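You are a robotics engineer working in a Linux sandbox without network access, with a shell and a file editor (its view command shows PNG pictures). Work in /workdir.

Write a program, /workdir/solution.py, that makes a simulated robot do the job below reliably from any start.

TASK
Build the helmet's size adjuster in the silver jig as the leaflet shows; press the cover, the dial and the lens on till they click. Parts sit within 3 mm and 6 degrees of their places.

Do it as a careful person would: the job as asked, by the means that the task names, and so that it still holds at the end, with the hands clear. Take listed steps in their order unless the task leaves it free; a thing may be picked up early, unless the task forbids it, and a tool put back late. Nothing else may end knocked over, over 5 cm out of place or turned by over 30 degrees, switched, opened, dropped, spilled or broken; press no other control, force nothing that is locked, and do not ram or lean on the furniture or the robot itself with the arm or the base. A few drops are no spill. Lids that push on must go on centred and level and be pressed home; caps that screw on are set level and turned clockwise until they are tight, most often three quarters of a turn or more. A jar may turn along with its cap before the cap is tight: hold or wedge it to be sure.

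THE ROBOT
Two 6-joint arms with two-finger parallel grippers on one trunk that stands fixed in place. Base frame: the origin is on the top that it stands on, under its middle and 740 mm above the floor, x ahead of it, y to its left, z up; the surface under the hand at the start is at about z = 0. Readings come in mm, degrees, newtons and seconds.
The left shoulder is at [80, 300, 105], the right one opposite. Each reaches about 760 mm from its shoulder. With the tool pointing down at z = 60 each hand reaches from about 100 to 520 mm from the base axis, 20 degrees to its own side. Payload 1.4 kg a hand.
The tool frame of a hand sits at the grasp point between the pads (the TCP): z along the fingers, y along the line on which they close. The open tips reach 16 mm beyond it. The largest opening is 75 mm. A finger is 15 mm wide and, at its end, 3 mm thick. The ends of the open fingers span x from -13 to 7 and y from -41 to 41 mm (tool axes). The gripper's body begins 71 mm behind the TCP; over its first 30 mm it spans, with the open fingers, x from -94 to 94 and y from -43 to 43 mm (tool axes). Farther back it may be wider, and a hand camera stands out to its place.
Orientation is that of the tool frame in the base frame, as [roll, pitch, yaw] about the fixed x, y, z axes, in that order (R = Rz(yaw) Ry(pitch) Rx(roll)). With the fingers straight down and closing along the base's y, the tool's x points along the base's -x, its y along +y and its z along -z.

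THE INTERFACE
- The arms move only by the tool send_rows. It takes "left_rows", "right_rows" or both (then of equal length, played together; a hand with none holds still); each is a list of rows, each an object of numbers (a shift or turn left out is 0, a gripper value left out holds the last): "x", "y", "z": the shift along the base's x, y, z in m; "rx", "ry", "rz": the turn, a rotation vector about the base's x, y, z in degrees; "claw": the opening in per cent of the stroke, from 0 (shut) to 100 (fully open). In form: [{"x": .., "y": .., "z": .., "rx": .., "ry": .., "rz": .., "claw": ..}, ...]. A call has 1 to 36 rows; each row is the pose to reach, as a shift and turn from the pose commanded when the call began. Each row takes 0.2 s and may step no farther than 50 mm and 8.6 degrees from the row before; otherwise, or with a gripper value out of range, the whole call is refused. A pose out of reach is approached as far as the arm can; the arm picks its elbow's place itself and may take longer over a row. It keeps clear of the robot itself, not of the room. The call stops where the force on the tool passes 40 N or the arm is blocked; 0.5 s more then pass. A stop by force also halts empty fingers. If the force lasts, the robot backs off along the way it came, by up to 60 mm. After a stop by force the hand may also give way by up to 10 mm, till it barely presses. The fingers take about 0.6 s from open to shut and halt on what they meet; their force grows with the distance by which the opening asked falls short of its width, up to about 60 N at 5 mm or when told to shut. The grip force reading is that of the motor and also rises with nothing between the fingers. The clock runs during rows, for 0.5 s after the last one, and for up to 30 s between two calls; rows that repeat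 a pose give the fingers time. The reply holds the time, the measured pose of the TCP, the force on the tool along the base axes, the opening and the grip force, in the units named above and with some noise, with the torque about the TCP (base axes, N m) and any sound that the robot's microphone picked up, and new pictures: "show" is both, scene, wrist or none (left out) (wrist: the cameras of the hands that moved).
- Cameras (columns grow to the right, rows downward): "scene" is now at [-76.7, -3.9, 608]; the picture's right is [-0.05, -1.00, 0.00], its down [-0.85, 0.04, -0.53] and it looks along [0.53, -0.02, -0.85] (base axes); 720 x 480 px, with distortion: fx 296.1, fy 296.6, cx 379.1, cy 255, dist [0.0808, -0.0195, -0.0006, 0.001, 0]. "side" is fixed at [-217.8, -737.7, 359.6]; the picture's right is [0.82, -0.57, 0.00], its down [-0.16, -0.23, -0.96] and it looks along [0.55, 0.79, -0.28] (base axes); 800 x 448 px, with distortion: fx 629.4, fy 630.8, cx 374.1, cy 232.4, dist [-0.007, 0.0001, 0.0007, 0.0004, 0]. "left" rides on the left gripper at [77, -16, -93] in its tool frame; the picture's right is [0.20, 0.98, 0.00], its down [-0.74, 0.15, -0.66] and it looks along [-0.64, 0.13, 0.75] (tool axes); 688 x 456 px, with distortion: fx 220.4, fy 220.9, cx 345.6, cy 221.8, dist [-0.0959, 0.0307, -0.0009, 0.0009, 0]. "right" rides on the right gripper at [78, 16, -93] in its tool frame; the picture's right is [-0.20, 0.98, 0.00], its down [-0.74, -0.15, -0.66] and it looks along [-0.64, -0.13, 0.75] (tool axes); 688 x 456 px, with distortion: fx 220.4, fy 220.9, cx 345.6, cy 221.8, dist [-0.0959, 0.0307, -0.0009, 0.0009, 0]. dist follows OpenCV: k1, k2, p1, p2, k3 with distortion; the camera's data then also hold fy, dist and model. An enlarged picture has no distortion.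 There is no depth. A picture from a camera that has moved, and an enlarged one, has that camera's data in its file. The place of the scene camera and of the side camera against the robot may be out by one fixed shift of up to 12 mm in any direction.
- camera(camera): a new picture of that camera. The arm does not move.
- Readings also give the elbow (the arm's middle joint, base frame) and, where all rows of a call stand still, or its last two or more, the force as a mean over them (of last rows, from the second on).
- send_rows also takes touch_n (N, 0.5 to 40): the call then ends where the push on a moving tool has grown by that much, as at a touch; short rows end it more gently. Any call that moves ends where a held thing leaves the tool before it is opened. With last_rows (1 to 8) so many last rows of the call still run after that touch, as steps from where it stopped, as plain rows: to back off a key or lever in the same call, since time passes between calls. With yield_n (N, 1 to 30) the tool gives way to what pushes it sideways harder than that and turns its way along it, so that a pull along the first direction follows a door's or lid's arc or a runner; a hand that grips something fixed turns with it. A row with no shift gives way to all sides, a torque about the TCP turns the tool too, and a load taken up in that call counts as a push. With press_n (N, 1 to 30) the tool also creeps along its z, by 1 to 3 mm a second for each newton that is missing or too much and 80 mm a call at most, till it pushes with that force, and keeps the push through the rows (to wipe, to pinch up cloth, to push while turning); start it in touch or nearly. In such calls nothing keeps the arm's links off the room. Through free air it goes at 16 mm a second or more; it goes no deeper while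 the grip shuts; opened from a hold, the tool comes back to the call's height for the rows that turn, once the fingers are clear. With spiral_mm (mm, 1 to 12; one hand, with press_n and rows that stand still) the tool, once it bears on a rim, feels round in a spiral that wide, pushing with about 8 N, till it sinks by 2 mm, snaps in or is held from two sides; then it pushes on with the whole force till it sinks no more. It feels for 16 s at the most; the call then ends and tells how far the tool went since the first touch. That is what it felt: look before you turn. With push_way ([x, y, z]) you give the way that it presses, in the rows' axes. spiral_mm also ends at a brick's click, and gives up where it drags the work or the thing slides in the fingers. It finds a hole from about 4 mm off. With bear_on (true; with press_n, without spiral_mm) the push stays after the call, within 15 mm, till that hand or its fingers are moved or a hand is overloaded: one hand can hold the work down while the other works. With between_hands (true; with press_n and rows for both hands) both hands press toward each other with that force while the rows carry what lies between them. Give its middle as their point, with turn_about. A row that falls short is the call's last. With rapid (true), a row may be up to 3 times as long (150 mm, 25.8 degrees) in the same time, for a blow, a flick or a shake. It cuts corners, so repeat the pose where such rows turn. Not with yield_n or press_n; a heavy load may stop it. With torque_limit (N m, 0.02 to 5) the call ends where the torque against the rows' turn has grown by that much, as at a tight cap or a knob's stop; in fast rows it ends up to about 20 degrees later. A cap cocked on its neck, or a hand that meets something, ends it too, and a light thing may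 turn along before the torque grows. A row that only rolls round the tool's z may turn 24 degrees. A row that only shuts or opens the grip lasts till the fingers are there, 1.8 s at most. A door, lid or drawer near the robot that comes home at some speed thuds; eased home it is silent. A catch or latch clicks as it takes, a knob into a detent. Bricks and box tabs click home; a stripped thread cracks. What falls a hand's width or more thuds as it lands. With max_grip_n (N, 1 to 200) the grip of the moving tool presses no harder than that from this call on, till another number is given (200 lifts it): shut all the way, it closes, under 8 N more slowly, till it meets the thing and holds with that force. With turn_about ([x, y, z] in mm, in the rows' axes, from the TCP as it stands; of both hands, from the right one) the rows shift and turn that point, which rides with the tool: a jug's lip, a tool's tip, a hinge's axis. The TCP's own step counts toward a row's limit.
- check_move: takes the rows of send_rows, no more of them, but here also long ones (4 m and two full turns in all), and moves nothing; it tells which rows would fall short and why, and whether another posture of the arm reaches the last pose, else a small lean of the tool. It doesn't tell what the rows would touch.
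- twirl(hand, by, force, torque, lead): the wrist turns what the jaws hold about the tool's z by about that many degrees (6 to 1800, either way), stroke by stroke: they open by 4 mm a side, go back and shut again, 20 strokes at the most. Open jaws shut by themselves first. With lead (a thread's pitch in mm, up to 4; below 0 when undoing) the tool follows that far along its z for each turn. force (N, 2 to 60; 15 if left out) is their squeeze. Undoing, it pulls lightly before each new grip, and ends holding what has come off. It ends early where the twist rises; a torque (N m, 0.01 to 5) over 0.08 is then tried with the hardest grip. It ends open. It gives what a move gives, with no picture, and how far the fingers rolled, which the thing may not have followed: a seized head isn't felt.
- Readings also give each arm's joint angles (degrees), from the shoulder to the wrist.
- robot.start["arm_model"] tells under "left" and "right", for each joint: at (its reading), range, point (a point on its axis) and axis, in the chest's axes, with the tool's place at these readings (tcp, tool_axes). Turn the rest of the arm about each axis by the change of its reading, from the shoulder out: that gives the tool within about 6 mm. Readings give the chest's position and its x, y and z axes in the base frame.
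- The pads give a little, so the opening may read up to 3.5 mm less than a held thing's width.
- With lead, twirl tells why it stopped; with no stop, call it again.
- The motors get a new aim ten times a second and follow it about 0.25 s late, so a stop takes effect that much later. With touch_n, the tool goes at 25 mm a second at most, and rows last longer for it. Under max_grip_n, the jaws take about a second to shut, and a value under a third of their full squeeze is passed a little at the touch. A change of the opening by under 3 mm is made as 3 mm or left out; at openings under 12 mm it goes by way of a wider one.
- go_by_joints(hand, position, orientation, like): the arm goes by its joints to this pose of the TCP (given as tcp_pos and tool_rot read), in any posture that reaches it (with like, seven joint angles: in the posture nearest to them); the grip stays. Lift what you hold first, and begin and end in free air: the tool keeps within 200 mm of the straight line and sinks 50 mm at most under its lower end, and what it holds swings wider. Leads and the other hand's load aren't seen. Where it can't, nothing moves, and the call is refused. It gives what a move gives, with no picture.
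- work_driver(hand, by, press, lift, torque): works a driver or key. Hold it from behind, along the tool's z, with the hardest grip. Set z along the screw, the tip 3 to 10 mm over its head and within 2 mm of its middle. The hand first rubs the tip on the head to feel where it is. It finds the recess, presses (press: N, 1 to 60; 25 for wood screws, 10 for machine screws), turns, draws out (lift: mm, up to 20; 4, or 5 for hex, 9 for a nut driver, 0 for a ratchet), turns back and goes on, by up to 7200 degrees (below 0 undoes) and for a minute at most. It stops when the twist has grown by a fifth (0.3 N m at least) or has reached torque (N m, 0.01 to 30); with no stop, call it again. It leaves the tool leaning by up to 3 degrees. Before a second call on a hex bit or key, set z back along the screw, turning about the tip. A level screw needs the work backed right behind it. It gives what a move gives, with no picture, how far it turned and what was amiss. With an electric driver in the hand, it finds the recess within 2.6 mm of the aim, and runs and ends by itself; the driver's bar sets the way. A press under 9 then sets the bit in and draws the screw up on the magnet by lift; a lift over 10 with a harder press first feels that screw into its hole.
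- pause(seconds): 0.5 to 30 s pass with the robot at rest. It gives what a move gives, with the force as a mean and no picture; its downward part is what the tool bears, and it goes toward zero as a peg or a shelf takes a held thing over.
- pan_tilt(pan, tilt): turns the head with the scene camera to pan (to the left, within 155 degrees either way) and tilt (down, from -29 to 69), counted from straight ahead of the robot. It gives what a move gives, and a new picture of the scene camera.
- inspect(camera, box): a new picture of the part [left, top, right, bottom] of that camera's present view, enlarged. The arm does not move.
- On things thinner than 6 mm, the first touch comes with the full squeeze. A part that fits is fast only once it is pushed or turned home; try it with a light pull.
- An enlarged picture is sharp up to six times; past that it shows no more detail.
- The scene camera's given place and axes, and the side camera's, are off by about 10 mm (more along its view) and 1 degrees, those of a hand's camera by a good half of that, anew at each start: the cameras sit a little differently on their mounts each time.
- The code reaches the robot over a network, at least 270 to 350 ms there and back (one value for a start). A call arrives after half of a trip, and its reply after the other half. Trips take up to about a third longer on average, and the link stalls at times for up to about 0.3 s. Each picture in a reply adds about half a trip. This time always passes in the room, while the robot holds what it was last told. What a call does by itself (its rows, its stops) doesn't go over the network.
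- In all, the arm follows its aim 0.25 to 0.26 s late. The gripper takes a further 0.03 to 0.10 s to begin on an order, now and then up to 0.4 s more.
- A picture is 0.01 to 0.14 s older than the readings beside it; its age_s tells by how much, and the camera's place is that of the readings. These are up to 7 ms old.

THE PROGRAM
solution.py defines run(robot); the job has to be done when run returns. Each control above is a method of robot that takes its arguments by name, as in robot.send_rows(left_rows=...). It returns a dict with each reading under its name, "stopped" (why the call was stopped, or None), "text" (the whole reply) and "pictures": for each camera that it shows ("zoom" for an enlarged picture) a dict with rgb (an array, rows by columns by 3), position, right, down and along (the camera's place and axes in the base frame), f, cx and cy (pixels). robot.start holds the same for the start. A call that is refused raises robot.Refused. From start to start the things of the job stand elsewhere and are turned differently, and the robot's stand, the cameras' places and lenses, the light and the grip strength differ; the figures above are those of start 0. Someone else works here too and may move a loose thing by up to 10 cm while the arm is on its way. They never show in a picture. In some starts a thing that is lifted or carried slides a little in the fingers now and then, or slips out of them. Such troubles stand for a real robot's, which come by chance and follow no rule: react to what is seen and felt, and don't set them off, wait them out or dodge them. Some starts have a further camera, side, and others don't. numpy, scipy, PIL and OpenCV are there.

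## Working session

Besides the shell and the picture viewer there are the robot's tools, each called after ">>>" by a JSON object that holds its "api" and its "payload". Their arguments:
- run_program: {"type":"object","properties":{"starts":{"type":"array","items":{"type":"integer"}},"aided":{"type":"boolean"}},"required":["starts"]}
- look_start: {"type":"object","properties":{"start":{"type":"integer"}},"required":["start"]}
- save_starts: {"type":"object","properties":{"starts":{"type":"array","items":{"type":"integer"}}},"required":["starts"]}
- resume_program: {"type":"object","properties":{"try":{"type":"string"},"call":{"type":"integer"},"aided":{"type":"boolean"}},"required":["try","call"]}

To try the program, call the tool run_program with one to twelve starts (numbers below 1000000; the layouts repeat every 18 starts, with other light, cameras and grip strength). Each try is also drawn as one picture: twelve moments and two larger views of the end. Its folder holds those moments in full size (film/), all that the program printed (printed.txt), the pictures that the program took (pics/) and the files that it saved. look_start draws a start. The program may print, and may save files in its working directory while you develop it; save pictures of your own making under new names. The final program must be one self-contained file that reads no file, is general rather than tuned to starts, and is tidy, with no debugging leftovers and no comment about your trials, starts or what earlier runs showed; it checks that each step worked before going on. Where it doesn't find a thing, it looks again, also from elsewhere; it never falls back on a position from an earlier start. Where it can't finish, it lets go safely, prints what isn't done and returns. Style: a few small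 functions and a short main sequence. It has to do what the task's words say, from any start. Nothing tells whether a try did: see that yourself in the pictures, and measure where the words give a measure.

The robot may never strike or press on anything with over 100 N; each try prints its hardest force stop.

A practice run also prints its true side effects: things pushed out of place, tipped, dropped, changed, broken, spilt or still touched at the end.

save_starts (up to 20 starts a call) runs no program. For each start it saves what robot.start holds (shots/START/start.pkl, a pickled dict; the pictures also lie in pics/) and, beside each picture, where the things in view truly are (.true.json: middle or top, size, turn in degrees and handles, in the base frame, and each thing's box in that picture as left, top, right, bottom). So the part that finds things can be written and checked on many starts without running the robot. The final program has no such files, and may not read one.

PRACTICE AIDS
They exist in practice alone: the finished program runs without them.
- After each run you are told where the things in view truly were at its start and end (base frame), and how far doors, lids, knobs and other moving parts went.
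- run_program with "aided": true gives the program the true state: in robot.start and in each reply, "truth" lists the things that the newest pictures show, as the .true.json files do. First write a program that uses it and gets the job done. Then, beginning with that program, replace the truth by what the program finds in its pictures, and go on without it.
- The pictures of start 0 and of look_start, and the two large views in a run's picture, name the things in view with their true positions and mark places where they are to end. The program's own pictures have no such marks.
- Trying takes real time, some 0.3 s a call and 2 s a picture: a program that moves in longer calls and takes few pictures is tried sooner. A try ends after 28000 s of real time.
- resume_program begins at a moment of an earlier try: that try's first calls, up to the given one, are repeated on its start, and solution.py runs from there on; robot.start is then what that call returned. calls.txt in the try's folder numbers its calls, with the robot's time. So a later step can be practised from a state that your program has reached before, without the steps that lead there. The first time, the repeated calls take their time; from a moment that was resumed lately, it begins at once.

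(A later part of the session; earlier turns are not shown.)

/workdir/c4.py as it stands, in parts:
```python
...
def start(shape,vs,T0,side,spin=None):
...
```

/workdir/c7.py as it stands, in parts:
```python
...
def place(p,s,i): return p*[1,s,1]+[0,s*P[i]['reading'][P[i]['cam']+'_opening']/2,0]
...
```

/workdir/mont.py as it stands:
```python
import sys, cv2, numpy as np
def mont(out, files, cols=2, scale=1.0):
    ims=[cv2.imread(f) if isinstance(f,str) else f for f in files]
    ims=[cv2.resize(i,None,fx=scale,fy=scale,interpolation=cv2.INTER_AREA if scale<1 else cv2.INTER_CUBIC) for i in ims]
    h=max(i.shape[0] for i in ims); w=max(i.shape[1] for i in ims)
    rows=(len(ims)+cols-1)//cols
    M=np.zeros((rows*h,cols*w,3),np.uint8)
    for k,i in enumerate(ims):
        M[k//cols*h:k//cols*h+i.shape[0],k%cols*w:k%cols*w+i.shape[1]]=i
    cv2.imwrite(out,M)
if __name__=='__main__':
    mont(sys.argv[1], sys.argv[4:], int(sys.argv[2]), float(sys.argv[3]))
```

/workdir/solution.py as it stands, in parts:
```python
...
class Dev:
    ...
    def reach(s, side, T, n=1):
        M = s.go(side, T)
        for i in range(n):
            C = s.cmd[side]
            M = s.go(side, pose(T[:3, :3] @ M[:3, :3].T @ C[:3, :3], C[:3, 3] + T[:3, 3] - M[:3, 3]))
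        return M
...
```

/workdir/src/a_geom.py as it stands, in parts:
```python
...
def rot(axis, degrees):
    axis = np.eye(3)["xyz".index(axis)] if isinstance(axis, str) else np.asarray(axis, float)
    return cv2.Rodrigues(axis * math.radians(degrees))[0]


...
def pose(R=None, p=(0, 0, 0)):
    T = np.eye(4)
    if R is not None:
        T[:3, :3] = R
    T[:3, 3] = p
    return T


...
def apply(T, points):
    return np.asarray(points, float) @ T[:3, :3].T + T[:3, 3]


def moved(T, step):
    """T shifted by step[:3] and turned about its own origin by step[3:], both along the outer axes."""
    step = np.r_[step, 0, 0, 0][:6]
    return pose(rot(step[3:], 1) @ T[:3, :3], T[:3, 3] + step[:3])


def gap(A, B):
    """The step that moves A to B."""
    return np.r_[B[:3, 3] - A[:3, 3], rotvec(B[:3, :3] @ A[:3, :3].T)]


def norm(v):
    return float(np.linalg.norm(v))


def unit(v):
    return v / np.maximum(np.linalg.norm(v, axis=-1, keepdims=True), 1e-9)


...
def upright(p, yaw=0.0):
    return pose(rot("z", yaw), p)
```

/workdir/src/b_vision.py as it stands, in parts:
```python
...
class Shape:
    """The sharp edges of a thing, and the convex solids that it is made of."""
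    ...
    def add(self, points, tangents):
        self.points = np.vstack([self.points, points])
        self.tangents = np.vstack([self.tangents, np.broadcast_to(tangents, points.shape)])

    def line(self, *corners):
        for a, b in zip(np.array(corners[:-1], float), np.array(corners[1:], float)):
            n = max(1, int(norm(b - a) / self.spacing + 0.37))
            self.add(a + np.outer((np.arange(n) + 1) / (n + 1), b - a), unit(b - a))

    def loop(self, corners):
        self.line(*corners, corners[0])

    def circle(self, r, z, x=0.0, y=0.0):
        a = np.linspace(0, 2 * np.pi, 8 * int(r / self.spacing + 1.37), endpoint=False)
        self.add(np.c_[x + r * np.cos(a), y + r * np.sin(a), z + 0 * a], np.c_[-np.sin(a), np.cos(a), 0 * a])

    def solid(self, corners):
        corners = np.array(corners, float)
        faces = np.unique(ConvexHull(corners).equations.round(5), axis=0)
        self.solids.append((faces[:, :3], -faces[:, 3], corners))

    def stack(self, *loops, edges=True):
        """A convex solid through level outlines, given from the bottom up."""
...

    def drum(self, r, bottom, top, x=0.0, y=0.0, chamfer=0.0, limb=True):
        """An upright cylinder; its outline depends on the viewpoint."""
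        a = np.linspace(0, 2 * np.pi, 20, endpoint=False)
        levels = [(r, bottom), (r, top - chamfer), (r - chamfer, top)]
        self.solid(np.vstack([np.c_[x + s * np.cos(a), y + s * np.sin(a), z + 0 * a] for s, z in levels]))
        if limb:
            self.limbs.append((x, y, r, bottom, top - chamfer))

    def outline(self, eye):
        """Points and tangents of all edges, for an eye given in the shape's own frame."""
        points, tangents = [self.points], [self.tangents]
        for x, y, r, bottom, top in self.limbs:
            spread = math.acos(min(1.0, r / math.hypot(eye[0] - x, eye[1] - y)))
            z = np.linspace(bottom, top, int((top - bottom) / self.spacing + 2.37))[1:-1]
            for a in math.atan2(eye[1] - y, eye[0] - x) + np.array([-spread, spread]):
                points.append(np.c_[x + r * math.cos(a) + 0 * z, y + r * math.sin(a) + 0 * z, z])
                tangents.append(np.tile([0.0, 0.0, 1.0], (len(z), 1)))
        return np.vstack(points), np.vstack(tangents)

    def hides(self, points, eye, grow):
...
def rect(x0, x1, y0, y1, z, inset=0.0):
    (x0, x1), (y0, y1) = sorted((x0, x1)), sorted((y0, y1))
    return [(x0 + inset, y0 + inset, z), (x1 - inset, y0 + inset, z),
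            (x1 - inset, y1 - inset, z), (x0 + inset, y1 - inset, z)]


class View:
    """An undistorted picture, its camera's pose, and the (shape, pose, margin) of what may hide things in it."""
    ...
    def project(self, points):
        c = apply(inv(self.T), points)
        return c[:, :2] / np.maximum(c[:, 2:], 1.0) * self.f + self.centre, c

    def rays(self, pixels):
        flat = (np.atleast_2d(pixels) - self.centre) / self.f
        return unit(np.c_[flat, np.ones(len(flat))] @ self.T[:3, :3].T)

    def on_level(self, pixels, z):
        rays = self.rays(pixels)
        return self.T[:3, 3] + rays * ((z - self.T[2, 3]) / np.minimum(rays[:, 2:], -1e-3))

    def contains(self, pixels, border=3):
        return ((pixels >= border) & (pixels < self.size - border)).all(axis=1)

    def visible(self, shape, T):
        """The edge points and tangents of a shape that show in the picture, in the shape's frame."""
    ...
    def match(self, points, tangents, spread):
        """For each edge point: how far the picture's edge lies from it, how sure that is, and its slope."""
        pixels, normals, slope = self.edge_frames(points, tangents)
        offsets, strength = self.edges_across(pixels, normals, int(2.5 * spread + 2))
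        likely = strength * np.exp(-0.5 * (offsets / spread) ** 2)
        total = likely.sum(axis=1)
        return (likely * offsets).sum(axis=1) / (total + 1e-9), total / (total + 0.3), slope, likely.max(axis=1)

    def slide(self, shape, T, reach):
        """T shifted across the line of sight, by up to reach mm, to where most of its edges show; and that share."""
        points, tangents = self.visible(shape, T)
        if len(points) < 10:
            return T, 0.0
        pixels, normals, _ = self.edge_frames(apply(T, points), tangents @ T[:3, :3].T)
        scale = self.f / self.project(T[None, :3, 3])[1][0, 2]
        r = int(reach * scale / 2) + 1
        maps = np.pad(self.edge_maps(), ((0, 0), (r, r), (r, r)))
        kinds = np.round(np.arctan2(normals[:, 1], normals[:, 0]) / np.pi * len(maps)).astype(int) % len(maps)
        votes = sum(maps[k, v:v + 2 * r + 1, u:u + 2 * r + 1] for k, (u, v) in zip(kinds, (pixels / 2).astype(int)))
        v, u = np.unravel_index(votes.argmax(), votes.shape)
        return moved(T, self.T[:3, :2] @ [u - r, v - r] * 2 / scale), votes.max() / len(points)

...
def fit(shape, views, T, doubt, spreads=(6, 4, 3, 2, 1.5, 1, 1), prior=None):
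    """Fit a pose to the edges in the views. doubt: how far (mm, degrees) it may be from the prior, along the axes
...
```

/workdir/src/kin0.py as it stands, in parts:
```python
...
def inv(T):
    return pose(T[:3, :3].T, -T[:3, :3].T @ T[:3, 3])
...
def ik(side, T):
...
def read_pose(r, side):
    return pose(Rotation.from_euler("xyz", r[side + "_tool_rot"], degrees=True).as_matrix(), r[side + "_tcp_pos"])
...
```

```bash
cd /workdir && python3 - <<'EOF'
exec(open('src/kin0.py').read())
import pickle
np.set_printoptions(precision=2, suppress=True, linewidth=200)
log=pickle.load(open('runs/003_start12/log.pkl','rb'))
print(log[1][2]['text'])
for i,(s,T,r) in enumerate(log):
    if 3<i<30 or 36<i<54 or 68<i<88 or 100<i<112:
        M=read_pose(r,s)
        print(i,T[:3,3],M[:3,3].round(1),(ik(s,M)-ik(s,T)).round(2))
EOF
```

```text
clock: 4.9
left_tcp_pos: [353.1, 20.0, 63.8]
left_tool_rot: [-179.4, -0.7, 134.9]
left_ft_force: [5.1, -4.2, 1.1]
left_wrist_torque: [0.07, 0.03, 0.04]
left_opening: 75.0
left_gripper_force: 0.1
left_joint angles: [43.6, 43.0, 0.0, 59.5, 78.2, 89.4, -1.5]
left_elbow: [205.1, 161.9, 297.9]
right_tcp_pos: [399.7, -296.9, 119.2]
right_tool_rot: [179.5, -1.5, -178.9]
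right_ft_force: [-0.8, -0.7, -0.7]
right_wrist_torque: [0.01, 0.02, -0.02]
right_opening: 75.0
right_gripper_force: 0.0
right_joint angles: [0.4, 26.6, 0.0, 73.3, 81.6, 89.5, -0.7]
right_elbow: [198.1, -299.2, 341.0]
left joints allow a turn about the tool's z of: [120.0, -120.0]
chest position: [-0.0, 0.3, 104.9]
chest axes: [[1.0, 0.0, 0.0], [0.0, 1.0, 0.0], [0.0, 0.0, 1.0]]
head pan, tilt: [-0.7, 54.6]
4 [355.  20.  70.] [352.9  20.5  63. ] [ 0.03  0.52  0.86 -0.47 -0.48 -0.13]
5 [356.  20.  70.] [353.8  19.7  63.5] [-0.08  0.41  0.9  -0.6  -0.38  0.08]
6 [357.  20.  70.] [354.5  20.2  63.9] [-0.01  0.24  1.1  -0.63 -0.48  0.11]
7 [358.  20.  70.] [355.8  19.5  64.3] [-0.05  0.46  0.64 -0.38 -0.48  0.15]
8 [359.  20.  70.] [357.1  19.1  63.3] [-0.05  0.6   0.62 -0.51 -0.48  0.25]
9 [360.  20.  70.] [357.   18.7  63.4] [-0.19  0.3   1.09 -0.78 -0.48  0.29]
10 [361.  20.  70.] [358.1  19.1  63.8] [-0.15  0.24  1.11 -0.73 -0.48  0.25]
11 [362.  20.  70.] [358.9  18.7  63.6] [-0.2   0.27  1.09 -0.75 -0.48  0.3 ]
12 [363.  20.  70.] [359.4  18.5  63.9] [-0.26  0.2   1.15 -0.74 -0.48  0.36]
13 [362.  20.  70.] [359.4  18.3  63.9] [-0.19  0.48  0.67 -0.53 -0.48  0.29]
14 [361.  20.  70.] [358.6  19.   62.8] [-0.11  0.62  0.7  -0.51 -0.48  0.21]
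15 [360.  20.  70.] [356.2  20.6  60.5] [-0.1   0.59  1.37 -0.66 -0.46  0.11]
16 [359.  20.  70.] [355.8  20.3  60.5] [-0.09  0.93  0.82 -0.33 -0.46 -0.01]
17 [358.  20.  70.] [355.8  20.3  60.5] [-0.01  1.16  0.42 -0.17 -0.46 -0.09]
18 [357.  20.  70.] [355.   20.7  59.6] [ 0.06  1.11  0.71 -0.41 -0.46 -0.06]
19 [356.  20.  70.] [353.4  21.   59.8] [ 0.02  1.17  0.6  -0.16 -0.46 -0.12]
20 [355.  20.  70.] [353.   20.5  59.8] [ 0.03  1.29  0.39 -0.16 -0.46 -0.13]
21 [354.  20.  70.] [352.4  21.   59.8] [ 0.11  1.27  0.42 -0.18 -0.46 -0.21]
22 [353.  20.  70.] [350.9  21.2  60.4] [ 0.09  1.12  0.54 -0.15 -0.46 -0.19]
23 [352.  20.  70.] [350.3  20.6  59.6] [ 0.07  1.33  0.37 -0.19 -0.47 -0.17]
24 [351.  20.  70.] [348.9  20.2  59.7] [-0.    1.33  0.35 -0.17 -0.47 -0.1 ]
25 [350.  20.  70.] [348.8  20.5  59.5] [ 0.1   1.59 -0.02  0.04 -0.47 -0.2 ]
26 [349.  20.  70.] [347.5  20.   60.5] [ 0.03  1.38  0.08 -0.05 -0.48 -0.13]
27 [348.  20.  70.] [347.2  20.8  59.7] [ 0.17  1.48  0.1  -0.08 -0.47 -0.27]
28 [347.  20.  70.] [345.3  20.3  59.5] [ 0.04  1.4   0.3  -0.19 -0.48 -0.14]
29 [348.  20.  70.] [346.1  21.8  59.5] [ 0.18  1.29  0.51 -0.1  -0.48 -0.08]
37 [355.  21.  70.] [352.2  17.9  63.7] [-0.34  0.75  0.26 -0.4  -0.49  0.44]
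38 [355.  22.  70.] [351.9  19.5  62.6] [-0.32  0.93  0.26 -0.28 -0.48  0.42]
39 [355.  23.  70.] [350.6  22.2  59.9] [-0.28  1.16  0.61 -0.16 -0.47  0.38]
40 [355.  24.  70.] [351.5  22.8  59.8] [-0.24  1.32  0.36 -0.16 -0.46  0.34]
41 [355.  25.  70.] [351.2  23.3  60.7] [-0.31  1.35  0.09  0.07 -0.46  0.41]
42 [355.  26.  70.] [351.2  25.   60.3] [-0.25  1.21  0.43 -0.12 -0.46  0.35]
43 [355.  27.  70.] [351.9  25.6  60.5] [-0.22  1.44 -0.01  0.08 -0.46  0.32]
44 [355.  28.  70.] [352.   27.   60.4] [-0.19  1.26  0.31 -0.15 -0.45  0.19]
45 [355.  27.  70.] [351.1  26.8  60.1] [-0.19  1.03  0.78 -0.3  -0.45  0.19]
46 [355.  26.  70.] [351.2  26.8  60.2] [-0.09  0.85  1.06 -0.4  -0.45  0.09]
47 [355.  25.  70.] [350.5  26.   60.3] [-0.14  0.66  1.37 -0.51 -0.45  0.04]
48 [355.  24.  70.] [352.9  22.8  64. ] [-0.13  0.51  0.6  -0.5  -0.48  0.03]
49 [355.  23.  70.] [352.9  22.8  64.1] [-0.04  0.43  0.73 -0.45 -0.48 -0.06]
50 [355.  22.  70.] [353.   22.6  63.8] [ 0.05  0.16  1.25 -0.79 -0.48 -0.15]
51 [355.  21.  70.] [353.5  21.1  63.9] [ 0.05  0.49  0.67 -0.45 -0.48 -0.15]
52 [355.  20.  70.] [353.7  20.9  64. ] [ 0.14  0.24  1.06 -0.69 -0.48 -0.24]
53 [355.  19.  70.] [353.8  19.3  64. ] [ 0.09  0.39  0.81 -0.58 -0.48 -0.19]
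69 [355.  20.  71.] [351.4  18.9  59.7] [-0.23  1.38  0.49 -0.27 -0.47  0.33]
70 [355.  20.  72.] [351.9  18.5  61.1] [-0.22  1.19  0.68 -0.56 -0.48  0.33]
71 [355.  20.  73.] [351.8  18.7  61.5] [-0.22  1.11  0.95 -0.75 -0.48  0.32]
72 [355.  20.  74.] [351.3  19.3  62.4] [-0.21  0.99  1.21 -0.78 -0.47  0.31]
73 [355.  20.  75.] [351.1  19.6  62.7] [-0.2   0.99  1.38 -0.86 -0.47  0.3 ]
74 [355.  20.  76.] [351.8  18.6  65.1] [-0.23  0.97  1.03 -0.79 -0.48  0.23]
75 [355.  20.  77.] [352.5  18.   67.9] [-0.23  1.02  0.51 -0.52 -0.48  0.23]
76 [355.  20.  78.] [352.4  18.2  68.1] [-0.22  0.93  0.84 -0.76 -0.48  0.22]
77 [355.  20.  77.] [352.4  18.2  68.1] [-0.22  0.95  0.57 -0.52 -0.48  0.22]
78 [355.  20.  76.] [352.3  18.3  67.4] [-0.22  0.92  0.56 -0.47 -0.48  0.22]
79 [355.  20.  75.] [351.7  18.9  65.9] [-0.22  0.92  0.72 -0.43 -0.48  0.22]
80 [355.  20.  74.] [351.6  19.   65.7] [-0.22  1.02  0.38 -0.09 -0.47  0.22]
81 [355.  20.  73.] [352.2  19.1  65.4] [-0.14  1.02  0.2  -0.01 -0.48  0.24]
82 [355.  20.  72.] [351.7  19.5  64. ] [-0.15  0.95  0.43 -0.07 -0.48  0.25]
83 [355.  20.  71.] [352.1  19.1  63.7] [-0.15  1.01  0.15  0.05 -0.48  0.25]
84 [355.  20.  70.] [352.   18.9  62.8] [-0.19  0.91  0.28 -0.08 -0.48  0.19]
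85 [355.  20.  69.] [351.8  19.   61.4] [-0.2   1.1   0.07  0.13 -0.47  0.2 ]
86 [355.  20.  68.] [351.   20.   58.5] [-0.18  1.1   0.58 -0.06 -0.47  0.18]
87 [355.  20.  67.] [351.3  19.7  58.6] [-0.18  1.11  0.28  0.11 -0.47  0.18]
101 [355.  20.  70.] [351.9  18.7  60.8] [-0.23  1.04  0.53 -0.37 -0.49  0.03]
102 [355.  20.  70.] [351.6  18.7  60.7] [-0.28  0.96  0.68 -0.45 -0.5  -0.22]
103 [355.  20.  70.] [352.   18.2  61.3] [-0.32  0.9   0.62 -0.53 -0.42 -0.18]
104 [355.  20.  70.] [351.8  19.3  61.2] [-0.21  0.99  0.54 -0.25 -0.45 -0.09]
105 [355.  20.  70.] [351.1  19.1  61.9] [-0.32  1.01  0.37 -0.   -0.47 -0.38]
106 [355.  20.  70.] [351.8  19.6  61.3] [-0.16  1.05  0.43 -0.1  -0.46  0.06]
107 [355.  20.  70.] [353.3  19.4  63.1] [-0.04  0.94  0.14 -0.09 -0.43  0.14]
108 [355.  20.  70.] [352.3  20.3  62.6] [-0.03  0.91  0.36  0.02 -0.42  0.32]
109 [355.  20.  70.] [351.9  20.3  62.8] [-0.05  0.71  0.64 -0.15 -0.49  0.15]
110 [355.  20.  70.] [352.4  20.7  62.9] [ 0.05  0.75  0.56 -0.1  -0.48  0.35]
111 [355.  20.  70.] [353.1  20.5  62.9] [ 0.08  0.7   0.6  -0.28 -0.46  0.22]
```

```bash
cd /workdir
python3 - <<'EOF'
s=open('/workdir/src/b_vision.py').read()
s=s.replace('''    def outline(self, eye):''','''    def bored_top(self, r, bore, z, chamfer):
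        """The edges of a ring-shaped top face with both rims chamfered."""
        for radius, level in (r, z - chamfer), (r - chamfer, z), (bore + chamfer, z), (bore, z - chamfer):
            self.circle(radius, level)

    def outline(self, eye):''')
s=s.replace('''    def drum(self, r, bottom, top, x=0.0, y=0.0, chamfer=0.0, limb=True):
        """An upright cylinder; its outline depends on the viewpoint."""
        a = np.linspace(0, 2 * np.pi, 20, endpoint=False)
        levels = [(r, bottom), (r, top - chamfer), (r - chamfer, top)]
        self.solid(np.vstack([np.c_[x + s * np.cos(a), y + s * np.sin(a), z + 0 * a] for s, z in levels]))
        if limb:
            self.limbs.append((x, y, r, bottom, top - chamfer))
''','''    def drum(self, r, bottom, top, x=0.0, y=0.0, limb=True):
        """An upright cylinder; its outline depends on the viewpoint."""
        a = np.linspace(0, 2 * np.pi, 20, endpoint=False)
        self.solid(np.vstack([np.c_[x + r * np.cos(a), y + r * np.sin(a), z + 0 * a] for z in (bottom, top)]))
        if limb:
            self.limbs.append((x, y, r, bottom, top))

    def pin(self, r, bottom, top, x=0.0, chamfer=1.25):
        self.drum(r, bottom, top - chamfer, x)
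        self.circle(r, top - chamfer, x)
        self.circle(r - chamfer, top, x)
''')
s=s.replace('''        """T shifted across the line of sight, by up to reach mm, to where most of its edges show; and that share."""''','''        """T shifted level, by up to about reach mm, to where most of its edges show; and how well they show."""''')
s=s.replace('''        scale = self.f / self.project(T[None, :3, 3])[1][0, 2]
        r = int(reach * scale / 2) + 1
''','''        middle = apply(T, points.mean(axis=0))
        pixel, c = self.project(middle[None])
        r = int(reach * self.f / c[0, 2] / 2) + 1
''')
s=s.replace('''        return moved(T, self.T[:3, :2] @ [u - r, v - r] * 2 / scale), votes.max() / len(points)''','''        shift = self.on_level(pixel + [2 * (u - r), 2 * (v - r)], middle[2])[0] - middle
        return moved(T, shift), votes.max() / len(points)''')
s=s.replace('''        return self.T[:3, 3] + rays * ((z - self.T[2, 3]) / np.minimum(rays[:, 2:], -1e-3))''','''        return self.T[:3, 3] + rays * np.abs((z - self.T[2, 3]) / (rays[:, 2:] + 1e-9))''')
s+='''

def locate(shape, view, T, reach, doubt, turn=0.0):
    """Like fit, but for a thing that may lie up to reach mm and turn degrees away from T."""
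    sight = unit(T[:3, 3] - view.T[:3, 3])
    turns = np.linspace(-turn, turn, 2 * math.ceil(turn / 2) + 1)
    starts = [view.slide(shape, moved(T, np.r_[sight * k * doubt[2], 0, 0, a]), reach)
              for k in (-1.5, 0, 1.5) for a in turns]
    starts.sort(key=lambda start: -start[1])
    return max((fit(shape, [view], view.slide(shape, S, 2)[0], doubt) for S, _ in starts[:3]), key=lambda f: f[1])
'''
open('/workdir/src/b_vision.py','w').write(s)
EOF
cat > src/c_shapes.py <<'EOF'


# ---------------------------------------------------------------- the things (mm; x along the length, z up)

def jig_shape(pad=(90.0, 127.0), pad_side=14.0, pad_tops=(14.55, 17.15), pin=115.0, pin_top=24.85):
    s = Shape()
    s.stack(rect(-144, 144, -39, 39, 0), rect(-144, 144, -39, 39, 11.9), edges=False)
    for end, top in zip((-1, 1), pad_tops):
        s.stack(*(rect(end * pad[0], end * pad[1], -pad_side, pad_side, z) for z in (12, top)))
        s.pin(2.5, top, pin_top, end * pin)
        for side in (-1, 1):
            s.circle(3.84, 12.1, end * 135, side * 30)
            for x0, x1, y0 in (29, 38.5, 16.5), (38.5, 45, 13):
                block = end * x0, end * x1, side * y0, side * 23
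                s.stack(rect(*block, 12), rect(*block, 16.4), rect(*block, 18, inset=1.5))
    return s


def housing_shape(end=38.0, side=16.0, inner=12.75, floor=2.4, wall=10.0, chamfer=1.0, post=26.0):
    s = Shape()
    s.stack(rect(-end, end, -side, side, 0), rect(-end, end, -side, side, floor), edges=False)
    s.loop(rect(-end, end, -side, side, 0.1))
    s.pin(2.5, floor, post)
    section = [(side, floor), (side, wall - chamfer), (side - chamfer, wall),
               (inner + chamfer, wall), (inner, wall - chamfer), (inner, floor)]
    for k in (-1, 1):
        s.line((k * end, -inner, floor), (k * end, inner, floor))
        ends = [[(x, k * y, z) for y, z in section] for x in (-end, end)]
        s.solid(ends[0] + ends[1])
        for corners in ends + list(zip(*ends))[1:5]:
            s.line(*corners)
    return s


def band_shape(end=75.5, side=12.0, thick=2.5, hole=(-64.6, 3.5), slot=(18.8, 67.5, -8.7, 7.0),
               block=(-24.0, -4.0, 7.0, 14.3)):
    s = Shape()
    x0, x1, y0, y1 = slot
    for piece in (-end, x0, -side, side), (x0, x1, -side, y0), (x0, x1, y1, side), (x1, end, -side, side):
        s.stack(rect(*piece, 0), rect(*piece, thick), edges=False)
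    for z in (0, thick):
        s.loop(rect(-end, end, -side, side, z))
        s.line((x0, y1, z), (x0, y0, z), (x1, y0, z), (x1, y1, z))
    s.circle(hole[1], thick, hole[0])
    s.stack(*(rect(block[0], block[1], -block[2], block[2], z) for z in (thick, block[3])))
    return s


def cover_shape(end=38.0, side=19.5, under=7.5, top=10.0, hole=6.4, tab=(24.0, 16.6, 19.3)):
    s = Shape()
    s.stack(rect(-end, end, -side, side, under), rect(-end, end, -side, side, top))
    s.circle(hole, top)
    for k in (-1, 1):
        s.stack(*(rect(-tab[0], tab[0], k * tab[1], k * tab[2], z) for z in (0, under)))
    return s


def pinion_shape(r=5.8, bore=2.9, gear=6.5, top=23.0, chamfer=0.5):
    s = Shape(0.5)
    s.drum(6.8, 0, gear, limb=False)
    s.drum(r, gear, top - chamfer - 0.1)
    s.bored_top(r, bore, top, chamfer)
    return s


def ring_shape(r=11.4, bore=6.3, top=7.0, chamfer=0.5):
    s = Shape(0.5)
    s.drum(r, 0, top - chamfer - 0.1, limb=False)
    s.circle(bore + chamfer, top)
    s.circle(bore, top - chamfer)
    return s


def spacer_shape(r=9.5, bore=6.25, top=5.0, chamfer=0.5):
    s = Shape(0.5)
    s.drum(r, 0.4, top - chamfer - 0.1)
    s.circle(r, 0.4)
    s.bored_top(r, bore, top, chamfer)
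    return s


def dial_shape(r=17.0, recess=10.9, ribs=12.0, top=19.0, chamfer=0.6):
    s = Shape(0.7)
    s.drum(17.7, 0, ribs, limb=False)
    s.drum(r, ribs, top - chamfer - 0.1)
    s.bored_top(r, recess, top, chamfer)
    return s


def board_shape(r=10.3, cell=5.4, top=8.4, lamp=(2.5, 9.3)):
    s = Shape(0.5)
    s.drum(r, 0, top)
    s.drum(lamp[0], top, lamp[1], limb=False)
    for z in 0, cell, top:
        s.circle(r, z)
    s.circle(*lamp)
    return s


def lens_shape(r=14.4, wall=9.0, crown=(13.3, 11.0)):
    s = Shape(0.7)
    s.drum(r, 0, wall)
    for radius, z in (r, 0), (r, wall), crown:
        s.circle(radius, z)
    return s


def finger_shape(opening):
    """Both fingers in the tool frame, with those edges that the hand's camera sees against the background."""
    s = Shape()
    for k in (-1, 1):
        outer_tip, kink, heel, tip, back_tip, bend, back, root = (
            (x, k * (opening / 2 + y), z) for x, y, z in
            [(5.11, 2.83, 17.0), (4.86, 7.58, -10.13), (4.52, 25.24, -52.45), (5.29, -0.54, 15.96),
             (-5.71, -0.06, 16.63), (-16.78, -0.07, 5.53), (-50.79, 2.13, -31.3), (4.97, 3.15, -52.5)])
        s.line(heel, kink, outer_tip, tip, back_tip, bend, back)
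        waist = [(x, k * (opening / 2 + y), -10) for x in (5, -31) for y in (0.9, 7.5)]
        s.solid(waist + [outer_tip, tip, back_tip, bend, np.add(back_tip, (0, k * 2.8, 0))])
        s.solid(waist + [heel, root, back] + [(-60, k * (opening / 2 + y), -55) for y in (3, 25)])
    return s
EOF
cat > devv.py <<'EOF'
import pickle,sys,time,inspect,glob,json,os
for _f in sorted(glob.glob('/workdir/src/[a-f]_*.py')): exec(compile(open(_f).read(),_f,'exec'))
from mont import mont
np.set_printoptions(precision=2, suppress=True, linewidth=200)
def campose(p):
    R=np.c_[p['right'], p['down'], p['along']]
    return pose(Rotation.from_matrix(R).as_matrix(), p['position'])
def readpose(r, side):
    return pose(Rotation.from_euler("xyz", r[side + "_tool_rot"], degrees=True).as_matrix(), r[side + "_tcp_pos"])
def undist(p,f=None):
    if 'dist' not in p: return p
    K=np.array([[p['f'],0,p['cx']],[0,p['fy'],p['cy']],[0,0,1]])
    K2=K.copy(); K2[1,1]=K2[0,0]
    return dict(p,rgb=cv2.undistort(p['rgb'],K,np.array(p['dist']),None,K2))
def draw(view, items, scale=1, crop=None, gain=1, text=''):
    im=cv2.resize(np.clip(view.rgb[:,:,::-1].astype(np.float32)*gain,0,255).astype(np.uint8),None,fx=scale,fy=scale,interpolation=cv2.INTER_CUBIC)
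    allp=[]
    for shape,T in items:
        p,t=view.visible(shape,T)
        if len(p)==0: continue
        px=view.project(apply(T,p))[0]
        best=view.match(apply(T,p),t@T[:3,:3].T,1.0)[3]
        allp.append(px)
        for u,b in zip(px,best):
            c=tuple(int(round(x)) for x in (u+.5)*scale-.5)
            cv2.circle(im,c,1 if scale>=1 else 0,(0,255,0) if b>.4 else (0,0,255),-1)
    if crop and allp:
        a=np.vstack(allp)*scale; lo=np.maximum(a.min(0)-crop,0).astype(int); hi=(a.max(0)+crop).astype(int)
        im=im[lo[1]:hi[1],lo[0]:hi[0]].copy()
    if text: cv2.putText(im,text,(5,20),0,.6,(0,255,255),2)
    return im
def flat_dims(fn):
    d={}
    for k,p in inspect.signature(fn).parameters.items():
        if isinstance(p.default,tuple):
            for i,v in enumerate(p.default): d['%s.%d'%(k,i)]=v
        else: d[k]=p.default
    return d
def builder_of(fn):
    def b(d):
        kw={}
        for k,v in d.items():
            if '.' in k: kw[k.split('.')[0]]=kw.get(k.split('.')[0],())+(v,)
            else: kw[k]=v
        return fn(**kw)
    return b
def bundle(fn, free, views, poses, doubt, spreads=(3,2,1.5,1.5,1,1,1,1), pd=1.0, priors=None, d=None):
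    """views[i] (a view or list) sees shape at poses[i]; refines dims."""
    builder=builder_of(fn); d=dict(flat_dims(fn),**(d or {})); d0=dict(d); poses=list(poses); priors=list(poses) if priors is None else priors; n=len(free)
    for sp in spreads:
      for it in range(2):
        s=builder(d); alt=[]
        for k in free:
            e=dict(d); e[k]+=1e-3; alt.append(builder(e))
        N=n+6*len(views); H=np.zeros((N,N)); b=np.zeros(N); sh=[]
        for j,k in enumerate(free): H[j,j]+=1/pd**2; b[j]+=(d0[k]-d[k])/pd**2
        for i,(vs,T) in enumerate(zip(views,poses)):
          sl=slice(n+6*i,n+6*i+6); S=np.diag(1/np.square(doubt,dtype=float)); H[sl,sl]+=S; b[sl]+=S@gap(T,priors[i])
          for v in (vs if isinstance(vs,list) else [vs]):
            eye=apply(inv(T),v.T[:3,3]); P,Tn=s.outline(eye)
            keep=np.flatnonzero(v.contains(v.project(apply(T,P))[0]))
            for o,pl,g in [(s,T,-.08)]+v.screens:
                keep=keep[~o.hides(apply(inv(pl)@T,P[keep]),apply(inv(pl),v.T[:3,3]),g)]
            if len(keep)<5: sh.append(0); continue
            arms=P[keep]@T[:3,:3].T
            off,w,slope,best=v.match(arms+T[:3,3],Tn[keep]@T[:3,:3].T,sp); w=w/sp**2
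            J=np.zeros((len(keep),n+6))
            for j,a in enumerate(alt):
                Q=a.outline(eye)[0]
                if Q.shape==P.shape: J[:,j]=(((Q-P)[keep]/1e-3@T[:3,:3].T)*slope).sum(1)
            J[:,n:]=np.c_[slope,np.radians(np.cross(arms,slope))]
            ix=np.r_[np.arange(n),np.arange(n+6*i,n+6*i+6)]
            H[np.ix_(ix,ix)]+=J.T@(J*w[:,None]); b[ix]+=J.T@(w*off); sh.append(best.mean())
        x=np.linalg.solve(H,b)
        for j,k in enumerate(free): d[k]+=x[j]
        poses=[moved(T,x[n+6*i:n+6*i+6]) for i,T in enumerate(poses)]
    sd=np.sqrt(np.diag(np.linalg.inv(H)))
    print('  '.join('%s=%.2f(%.2f)'%(k,d[k],sd[j]) for j,k in enumerate(free))); print('share',np.array(sh))
    return d,poses
EOF
cat > c8.py <<'EOF'
exec(open('devv.py').read())
F=finger_shape(75); out={'left':[],'right':[]}
P=pickle.load(open('runs/005_start12/pics.pkl','rb'))
for i in (0,4):
    p=P[i]; M=inv(readpose(p['reading'],p['cam']))@campose(p); v=View(p,M)
    t0=time.time(); T,sh=locate(F,v,np.eye(4),18,[7,7,7,.6,.6,.6]); print(gap(M,inv(T)@M),sh,time.time()-t0)
for k in range(18):
    s=pickle.load(open('shots/%d/start.pkl'%k,'rb'))
    for side in out:
        p=undist(s['pictures'][side]); M=inv(readpose(s,side))@campose(p)
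        p=dict(p,rgb=cv2.resize(p['rgb'],None,fx=2,fy=2,interpolation=cv2.INTER_CUBIC),f=p['f']*2,cx=p['cx']*2+.5,cy=p['cy']*2+.5)
        v=View(p,M); T,sh=locate(finger_shape(s[side+'_opening']),v,np.eye(4),18,[7,7,7,1,1,1])
        g=gap(M,inv(T)@M); out[side].append(np.r_[g,sh,(inv(T)@M)[:3,3],M[:3,3]])
for side in out:
    a=np.array(out[side]); print(side); print(a[:6]); print('mean',a.mean(0),'\nsd',a.std(0), a[:,6].min())
EOF
python3 c8.py
```

```text
[ 8.95 -2.3  -9.27 -0.8  -0.01 -0.47] 0.9752858877182007 0.12449979782104492
[-3.98  0.82  3.15 -0.28  0.63  0.06] 0.9606066346168518 0.11596345901489258
left
[[  -1.3    -0.56   -0.2    -0.56    0.31    0.26    0.89   76.36  -16.11  -94.25   77.66  -15.56  -94.05]
 [  -7.18  -17.31   -8.22   -1.87   -0.42   -2.47    0.51   70.85  -33.7  -101.28   78.03  -16.39  -93.06]
 [   1.58   -7.11    2.23   -0.5     0.4    -0.33    0.89   78.84  -23.17  -91.73   77.26  -16.05  -93.96]
 [  10.53    1.63  -10.21   -0.18    0.33    0.21    0.92   86.    -14.22 -101.35   75.47  -15.85  -91.14]
 [  -2.46   -4.51   13.13   -0.74   -0.25   -1.23    0.72   74.86  -21.    -80.71   77.32  -16.49  -93.84]
 [  -2.17   -0.37   -0.85   -0.07    1.07    0.58    0.87   75.39  -16.07  -95.03   77.56  -15.69  -94.18]]
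mean [ -1.09  -1.98   0.81  -0.49   0.41  -0.16   0.86  76.33 -17.99 -92.81  77.43 -16.01 -93.62] 
sd [5.88 6.39 6.89 0.47 0.47 0.71 0.12 5.51 6.37 6.51 0.59 0.32 0.71] 0.5050681233406067
right
[[ -4.58  -0.88   2.38  -0.62   0.34  -0.18   0.9   72.66  14.48 -90.91  77.24  15.35 -93.3 ]
 [ -2.9   -1.91  -3.27   0.21   0.22  -0.17   0.89  75.3   14.25 -96.57  78.2   16.16 -93.31]
 [ -1.3   -3.33   3.06  -0.68   0.97  -0.1    0.91  76.06  12.33 -90.14  77.36  15.66 -93.21]
 [ -1.02   0.91   6.43  -0.08   0.24  -0.4    0.91  75.7   16.61 -86.68  76.72  15.7  -93.11]
 [-11.67  -4.35   6.42  -0.27   1.07  -0.36   0.83  66.22  12.51 -86.51  77.89  16.86 -92.93]
 [-10.87  -2.39  10.42  -0.4    0.3   -0.34   0.92  66.65  12.97 -82.74  77.53  15.36 -93.15]]
mean [ -1.52   1.4    2.25  -0.25   0.53  -0.04   0.88  75.83  17.34 -90.91  77.35  15.94 -93.16] 
sd [5.78 4.45 4.44 0.31 0.35 0.3  0.09 5.62 4.3  4.42 0.35 0.55 0.13] 0.5308244228363037
```

```bash
cd /workdir && python3 - <<'EOF'
import numpy as np,cv2
P=np.array([(5.11, 2.83, 17.0), (4.86, 7.58, -10.13), (4.52, 25.24, -52.45), (5.29, -0.54, 15.96),(-5.71, -0.06, 16.63), (-16.78, -0.07, 5.53), (-50.79, 2.13, -31.3), (4.97, 3.15, -52.5)])
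R=cv2.Rodrigues(np.radians([0,-.47,0]))[0]; c=np.array([0,0,16])
Q=((P-c)@R.T+c+[.5,0,-.6]).round(2)
s=open('src/c_shapes.py').read()
a=s.index("            [(5.11"); b=s.index("        s.line(heel")
t=[str(tuple(map(float,q))) for q in Q]
s=s[:a]+"            ["+", ".join(t[:4])+",\n             "+", ".join(t[4:])+"])\n"+s[b:]
s=s.replace("for x in (5, -31)","for x in (5.5, -31)")
open('src/c_shapes.py','w').write(s)
s=open('src/b_vision.py').read()
s=s.replace('''    turns = np.linspace(-turn, turn, 2 * math.ceil(turn / 2) + 1)
    starts = [view.slide(shape, moved(T, np.r_[sight * k * doubt[2], 0, 0, a]), reach)
              for k in (-1.5, 0, 1.5) for a in turns]
''','''    starts = [view.slide(shape, moved(T, np.r_[sight * depth, 0, 0, a]), reach)
              for depth in spaced(3 * doubt[2], 4) for a in spaced(turn, 2)]
''')
open('src/b_vision.py','w').write(s)
s=open('src/a_geom.py').read()
s+='''

def raised(T, height):
    return moved(T, (0, 0, height))


def spaced(limit, step):
    """Values from -limit to limit, at most step apart."""
    return np.linspace(-limit, limit, 2 * math.ceil(limit / step) + 1)
'''
open('src/a_geom.py','w').write(s)
EOF
cat > src/d_arm.py <<'EOF'


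# ---------------------------------------------------------------- the arms

FLIP = np.diag([-1.0, 1.0, -1.0])
WRIST_TO_TCP = np.array([44.0, 0.0, 166.3])
UPPER_ARM, FOREARM, FOREARM_BEND = 264.0, 252.2, 13.8
FINGERTIP = np.array([0.0, 0.0, 16.0])


class Trouble(Exception):
    """A step did not work out."""


def downward(yaw=0.0, tilt=0.0):
    """The tool pointing down; tilt leans the fingers away from the hand's camera."""
    return rot("z", yaw) @ rot("y", -tilt) @ FLIP


class Camera:
    def __init__(self, robot, name):
        self.robot, self.name = robot, name
        self.lens = robot.start["pictures"][name]

    @staticmethod
    def pose_of(picture):
        axes = Rotation.from_matrix(np.c_[picture["right"], picture["down"], picture["along"]])
        return pose(axes.as_matrix(), picture["position"])

    def enlarge(self, points):
        """A picture of the part of the view that holds these points, given in the camera's frame."""
        lens, size = self.lens, np.array(self.lens["rgb"].shape[1::-1])
        flat = np.clip(points[:, :2] / np.maximum(points[:, 2:], 1), -1.6, 1.6)
        K = np.array([[lens["f"], 0, lens["cx"]], [0, lens["fy"], lens["cy"]], [0, 0, 1]])
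        pixels = cv2.projectPoints(np.c_[flat, np.ones(len(flat))], np.zeros(3), np.zeros(3), K,
                                   np.array(lens["dist"]))[0][:, 0].clip(0, size)
        extent = size * np.clip((np.ptp(pixels, axis=0) / size).max(), 1 / 6, 1)
        corner = np.clip((pixels.min(axis=0) + pixels.max(axis=0) - extent) / 2, 0, size - extent)
        box = [int(v) for v in np.r_[corner, corner + extent]]
        return self.robot.inspect(camera=self.name, box=box)["pictures"]["zoom"]


class Arm:
    """One arm. Its poses are where the hand truly is: the readings, corrected by what its camera has seen."""

    def __init__(self, robot, side):
        self.robot, self.side, self.sign = robot, side, 1 if side == "left" else -1
        self.shoulder = np.array([60.0, 300.0 * self.sign, 105.0])
        self.camera = Camera(robot, side)
        self.reply, self.error = robot.start, np.zeros(6)
        self.mount = inv(self.reading()) @ Camera.pose_of(self.camera.lens)

    def posture(self, T):
        """Swing, radius and height of the wrist, and pitch, lean and roll of the hand, for a tool pose."""
        x, y, z = apply(T, -WRIST_TO_TCP) - self.shoulder
        swing = math.degrees(math.atan2(y, x))
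        M = rot("z", -swing) @ T[:3, :3] @ FLIP
        angles = math.atan2(M[0, 2], M[2, 2]), math.asin(np.clip(-M[1, 2], -1, 1)), math.atan2(M[1, 0], M[1, 1])
        return np.r_[swing, math.hypot(x, y), z, np.degrees(angles)]

    def tool(self, posture):
        swing, radius, height, pitch, lean, roll = posture
        R = rot("z", swing) @ rot("y", pitch) @ rot("x", lean) @ rot("z", roll) @ FLIP
        return pose(R, self.shoulder + rot("z", swing) @ [radius, 0, height] + R @ WRIST_TO_TCP)

    def slack(self, T):
        """How far, in degrees, the joints stay from their limits at a tool pose; below 0 out of reach."""
        swing, radius, height, pitch, lean, roll = self.posture(T) - self.error
        u, v = radius - 20 + 74 * math.sin(math.radians(pitch)), height + 74 * math.cos(math.radians(pitch))
        span = math.hypot(u, v)
        if not 100 < span < UPPER_ARM + FOREARM - 8:
            return -1.0
        shoulder = math.degrees(math.atan2(u, v) - math.acos((UPPER_ARM ** 2 + span ** 2 - FOREARM ** 2)
                                                             / (2 * UPPER_ARM * span)))
        elbow = FOREARM_BEND + math.degrees(math.acos((span ** 2 - UPPER_ARM ** 2 - FOREARM ** 2)
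                                                      / (2 * UPPER_ARM * FOREARM)))
        return min(145 - abs(swing), shoulder + 85, 115 - shoulder, elbow - 30, 172 - elbow,
                   87 - abs(pitch + 180 - shoulder - elbow), 85 - abs(lean), 117 - abs(roll))

    def reading(self):
        angles = self.reply[self.side + "_tool_rot"]
        return pose(Rotation.from_euler("xyz", angles, degrees=True).as_matrix(), self.reply[self.side + "_tcp_pos"])

    def pose(self):
        return self.tool(self.posture(self.reading()) + self.error)

    def opening(self):
        return self.reply[self.side + "_opening"]

    def correct(self, seen, known):
        """Take in that a thing whose pose is known was seen at another pose."""
        self.error = self.posture(known @ inv(seen) @ self.pose()) - self.posture(self.reading())

    def look(self, points, screens=()):
        T = self.pose()
        picture = self.camera.enlarge(apply(inv(T @ self.mount), points))
        return View(picture, T @ self.mount, [(finger_shape(self.opening()), T, 0.7), *screens])

    def calibrate(self):
        """Find how the camera sits on the hand, from a picture of the fingers."""
        fingers = finger_shape(self.opening())
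        picture = self.camera.enlarge(apply(inv(self.mount), around([(0, -40, 0), (0, 40, 0)], 25)))
        T, share = locate(fingers, View(picture, self.mount), np.eye(4), 25, (7, 7, 7, 0.6, 0.6, 0.6))
        if share > 0.7:
            self.mount = inv(T) @ self.mount
        return share > 0.7

    def between(self, A, B, pace=1.0):
        """Tool poses from A to B, a row apart."""
        a, b = self.posture(A), self.posture(B)
        probes = [self.tool(a + (b - a) * k / 8) for k in range(9)]
        steps = np.array([gap(P, Q) for P, Q in zip(probes, probes[1:])]).reshape(-1, 2, 3)
        n = math.ceil(8 * (np.linalg.norm(steps, axis=2) / (36 * pace, 7)).max() + 1e-6)
        return [self.tool(a + (b - a) * k / n) for k in range(1, n + 1)]

    def send(self, steps, opening=None, **options):
        """Play rows, given as steps from the present pose. Returns why they were stopped, if they were."""
        claw = {} if opening is None else {"claw": float(np.clip(opening / 0.755, 0, 100))}
        rows = [dict(zip(("x", "y", "z", "rx", "ry", "rz"), map(float, np.r_[s[:3] / 1000, s[3:]])), **claw)
                for s in steps]
        self.reply = self.robot.send_rows(**{self.side + "_rows": rows}, **options)
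        return self.reply["stopped"]

    def follow(self, poses, opening=None, **options):
        aims, start = [self.tool(self.posture(T) - self.error) for T in poses], self.reading()
        for k in range(0, len(aims), 35):
            chunk = aims[k:k + 35]
            if self.send([gap(start, T) for T in chunk + chunk[-1:]], opening, **options):
                return self.reply["stopped"]
            start = chunk[-1]

    def move(self, T, opening=None, pace=1.0, **options):
        return self.follow(self.between(self.pose(), T, pace), opening, **options)

    def settle(self, T, within=0.5, height=1.0, turn=0.8, tries=10):
        """Go to T and correct till the fingertips are within so many mm of their place."""
        for _ in range(tries):
            now = self.pose()
            miss = np.r_[apply(T, FINGERTIP) - apply(now, FINGERTIP), gap(now, T)[3:]]
            level = norm(miss[3:5]) < 1.0 and abs(miss[5]) < turn
            if level and norm(miss[:2]) < within and abs(miss[2]) < height:
                return True
            if self.move(moved(now, miss[:3]) if level else T, pace=0.4):
                return False
        return False

    def grip(self, opening):
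        self.send([np.zeros(6)] * 4, opening)
        return self.opening()
EOF
cat >> src/a_geom.py <<'EOF'


def around(points, margin):
    """The points, each moved by margin both ways along each axis."""
    return (np.reshape(points, (-1, 1, 3)) + margin * np.r_[np.eye(3), -np.eye(3)]).reshape(-1, 3)
EOF
cat > src/devlog.py <<'EOF'


# ==== DEV
import pickle, time, json, os
np.set_printoptions(precision=2, suppress=True, linewidth=200)
PICS = []
def keep(view, tag, **kw):
    PICS.append(dict(rgb=view.rgb, f=view.f, cx=view.centre[0], cy=view.centre[1], T=view.T, tag=tag, **kw))
    return len(PICS)
def dump():
    pickle.dump(PICS, open('pics.pkl', 'wb'))
def truth_of(start):
    things = {}
    for cam in ('scene', 'left', 'right', 'side'):
        f = '/workdir/shots/%d/pics/000_%s.true.json' % (start % 18, cam)
        if os.path.exists(f):
            for t in json.load(open(f))['things']:
                things[(t['name'], tuple(t['centre']))] = t
    out = {}
    for t in things.values():
        out.setdefault(t['name'], []).append(upright([*t['centre'][:2], t['foot_top_z'][0]], t['yaw']))
    return out
def overlay(view, items, name, text=''):
    im = view.rgb[:, :, ::-1].copy()
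    for shape, T in items:
        p, t = view.visible(shape, T)
        if len(p) == 0: continue
        best = view.match(apply(T, p), t @ T[:3, :3].T, 1.0)[3]
        for u, b in zip(view.project(apply(T, p))[0], best):
            cv2.circle(im, tuple(int(round(x)) for x in u), 1, (0, 255, 0) if b > .4 else (0, 0, 255), -1)
    cv2.putText(im, name + ' ' + text, (5, 20), 0, .6, (0, 255, 255), 2)
    os.makedirs('ov', exist_ok=True); cv2.imwrite('ov/%s.jpg' % name, im)
EOF
cat > exp4.py <<'EOF'
def grasp(x, level, yaw, tilt=0):
    R = downward(yaw, tilt)
    return pose(R, np.array([x, 0, level + 5.5 * abs(math.sin(math.radians(tilt)))]) - R @ FINGERTIP)
def say(arm, tag):
    r = arm.reply
    print(tag, 'tip', apply(arm.pose(), FINGERTIP), 'F', r[arm.side + '_ft_force'], 'open', arm.opening(), r[arm.side + '_gripper_force'], r['stopped'], [l for l in r['text'].split('\n') if not l.startswith(('left', 'right', 'chest', 'head', 'clock'))])
def hop(arm, T, z=110, opening=None):
    A = arm.pose(); A2 = raised(A, max(0, z - A[2, 3])); B2 = raised(T, max(0, z - T[2, 3]))
    arm.follow(arm.between(A, A2) + arm.between(A2, B2) + arm.between(B2, T), opening)
def xpick(arm, shape, P, G, width, top, name):
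    print(name, 'slack', arm.slack(P @ G), arm.slack(raised(P @ G, 40)))
    hop(arm, raised(P @ G, top + 20), 90, width + 16)
    v = arm.look(around(apply(P, shape.corners()), 15))
    S, sh = locate(shape, v, P, 22, (10, 10, 3, 2, 2, 4), 4); print(' first', gap(P, S), sh)
    overlay(v, [(shape, S)], '%03d' % keep(v, name + ' first', P=S), name)
    arm.settle(raised(S @ G, top + 2), 1, 2)
    v = arm.look(around(apply(S, shape.corners()), 4))
    S2, sh = locate(shape, v, S, 4, (2, 2, 1, 1, 1, 2)); print(' second', gap(S, S2), sh)
    overlay(v, [(shape, S2)], '%03d' % keep(v, name + ' second', P=S2), name)
    arm.move(raised(S2 @ G, 3), pace=0.3); ok = arm.settle(S2 @ G, 0.8, 0.8); say(arm, ' down %s' % ok)
    H = inv(arm.pose()) @ S2
    arm.grip(0); say(arm, ' shut')
    arm.move(raised(arm.pose(), 35), pace=0.4); say(arm, ' up')
    E = arm.pose() @ H
    v = arm.look(around(apply(E, shape.corners()), 4))
    S3, sh = locate(shape, v, E, 4, (1, 1, 1, 2, 2, 2)); H2 = inv(arm.pose()) @ S3
    print(' held', gap(H, H2), 'vs plan', gap(inv(G), H2), sh)
    overlay(v, [(shape, S3)], '%03d' % keep(v, name + ' held', P=S3), name)
    return H2
def xalign(arm, shape, H, base, J, goal, heights, name):
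    hop(arm, raised(goal @ inv(H), heights[0]), 100)
    for h in heights:
        arm.settle(raised(goal @ inv(H), h), 0.5, 0.8, 0.4)
        E = arm.pose() @ H
        v = arm.look(np.vstack([around(apply(E, shape.corners()), 5), around(goal[:3, 3], 45)]), [(shape, E, 1.0)])
        S, sh = locate(base, v, J, 8, (3, 3, 1.3, .7, .7, 1))
        v.screens.pop(); S3, sh2 = fit(shape, [v], E, (.5, .5, .5, 1, 1, 1), (3, 2, 1.5, 1, 1))
        H2 = inv(arm.pose()) @ S3
        print(' at', h, 'jig', gap(J, S), round(sh, 2), 'held', gap(H, H2), round(sh2, 2)); H = H2
        overlay(v, [(base, S), (shape, S3)], '%03d' % keep(v, name + ' align', J=S, P=S3), name)
        arm.correct(S, J)
    arm.settle(raised(goal @ inv(H), heights[-1]), 0.4, 0.8, 0.4)
    print(' off', gap(goal, arm.pose() @ H))
    return H
def run(robot):
    tr = truth_of(12); J = upright([341, 10, 0], -90); jig = jig_shape()
    arms = {s: Arm(robot, s) for s in ('left', 'right')}
    L, R = arms['left'], arms['right']
    for a in arms.values():
        print('calib', a.calibrate(), a.mount[:3, 3])
    for a in R, L:
        hop(a, pose(downward(-60 * a.sign), [335, 10 + 30 * a.sign, 85]))
        v = a.look(around(apply(J, [(-120, 0, 12), (120, 0, 12)]), 45))
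        S, sh = locate(jig, v, J, 30, (10, 10, 4, 2, 2, 4), 10); a.correct(S, J); print('jig', gap(J, S), sh, a.error)
        overlay(v, [(jig, S)], '%03d' % keep(v, 'jig', J=S))
        if a is R: hop(a, a.tool([-100, 280, 200, 0, 0, 0]))
    shape = housing_shape(); P = tr['adjuster housing'][0]
    H = xpick(L, shape, P, grasp(0, 3, 0), 32, 26, 'housing')
    goal = J @ pose(None, (0, 0, 12))
    H = xalign(L, shape, H, jig, J, goal, (25, 9), 'housing')
    for i in range(2):
        L.move(raised(goal @ inv(H), -3), touch_n=5); say(L, ' touch'); print(' off', gap(goal, L.pose() @ H))
    L.send([np.zeros(6)] * 5, press_n=6); say(L, ' press'); print(' off', gap(goal, L.pose() @ H))
    L.grip(44); say(L, ' open'); print(' off', gap(goal, L.pose() @ H))
    L.move(raised(L.pose(), 35), pace=.4)
    v = L.look(around(apply(goal, shape.corners()), 15))
    S, sh = locate(jig, v, J, 8, (3, 3, 1.3, .7, .7, 1)); S2, sh2 = locate(shape, v, S @ inv(J) @ goal, 4, (2, 2, 1, 2, 2, 2))
    print('result', gap(J, S), gap(S @ inv(J) @ goal, S2), sh, sh2)
    overlay(v, [(jig, S), (shape, S2)], '%03d' % keep(v, 'housing done', J=S, P=S2))
    dump()
EOF
cat src/[a-d]_*.py src/devlog.py exp4.py > solution.py
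```

```text
(no output)
```

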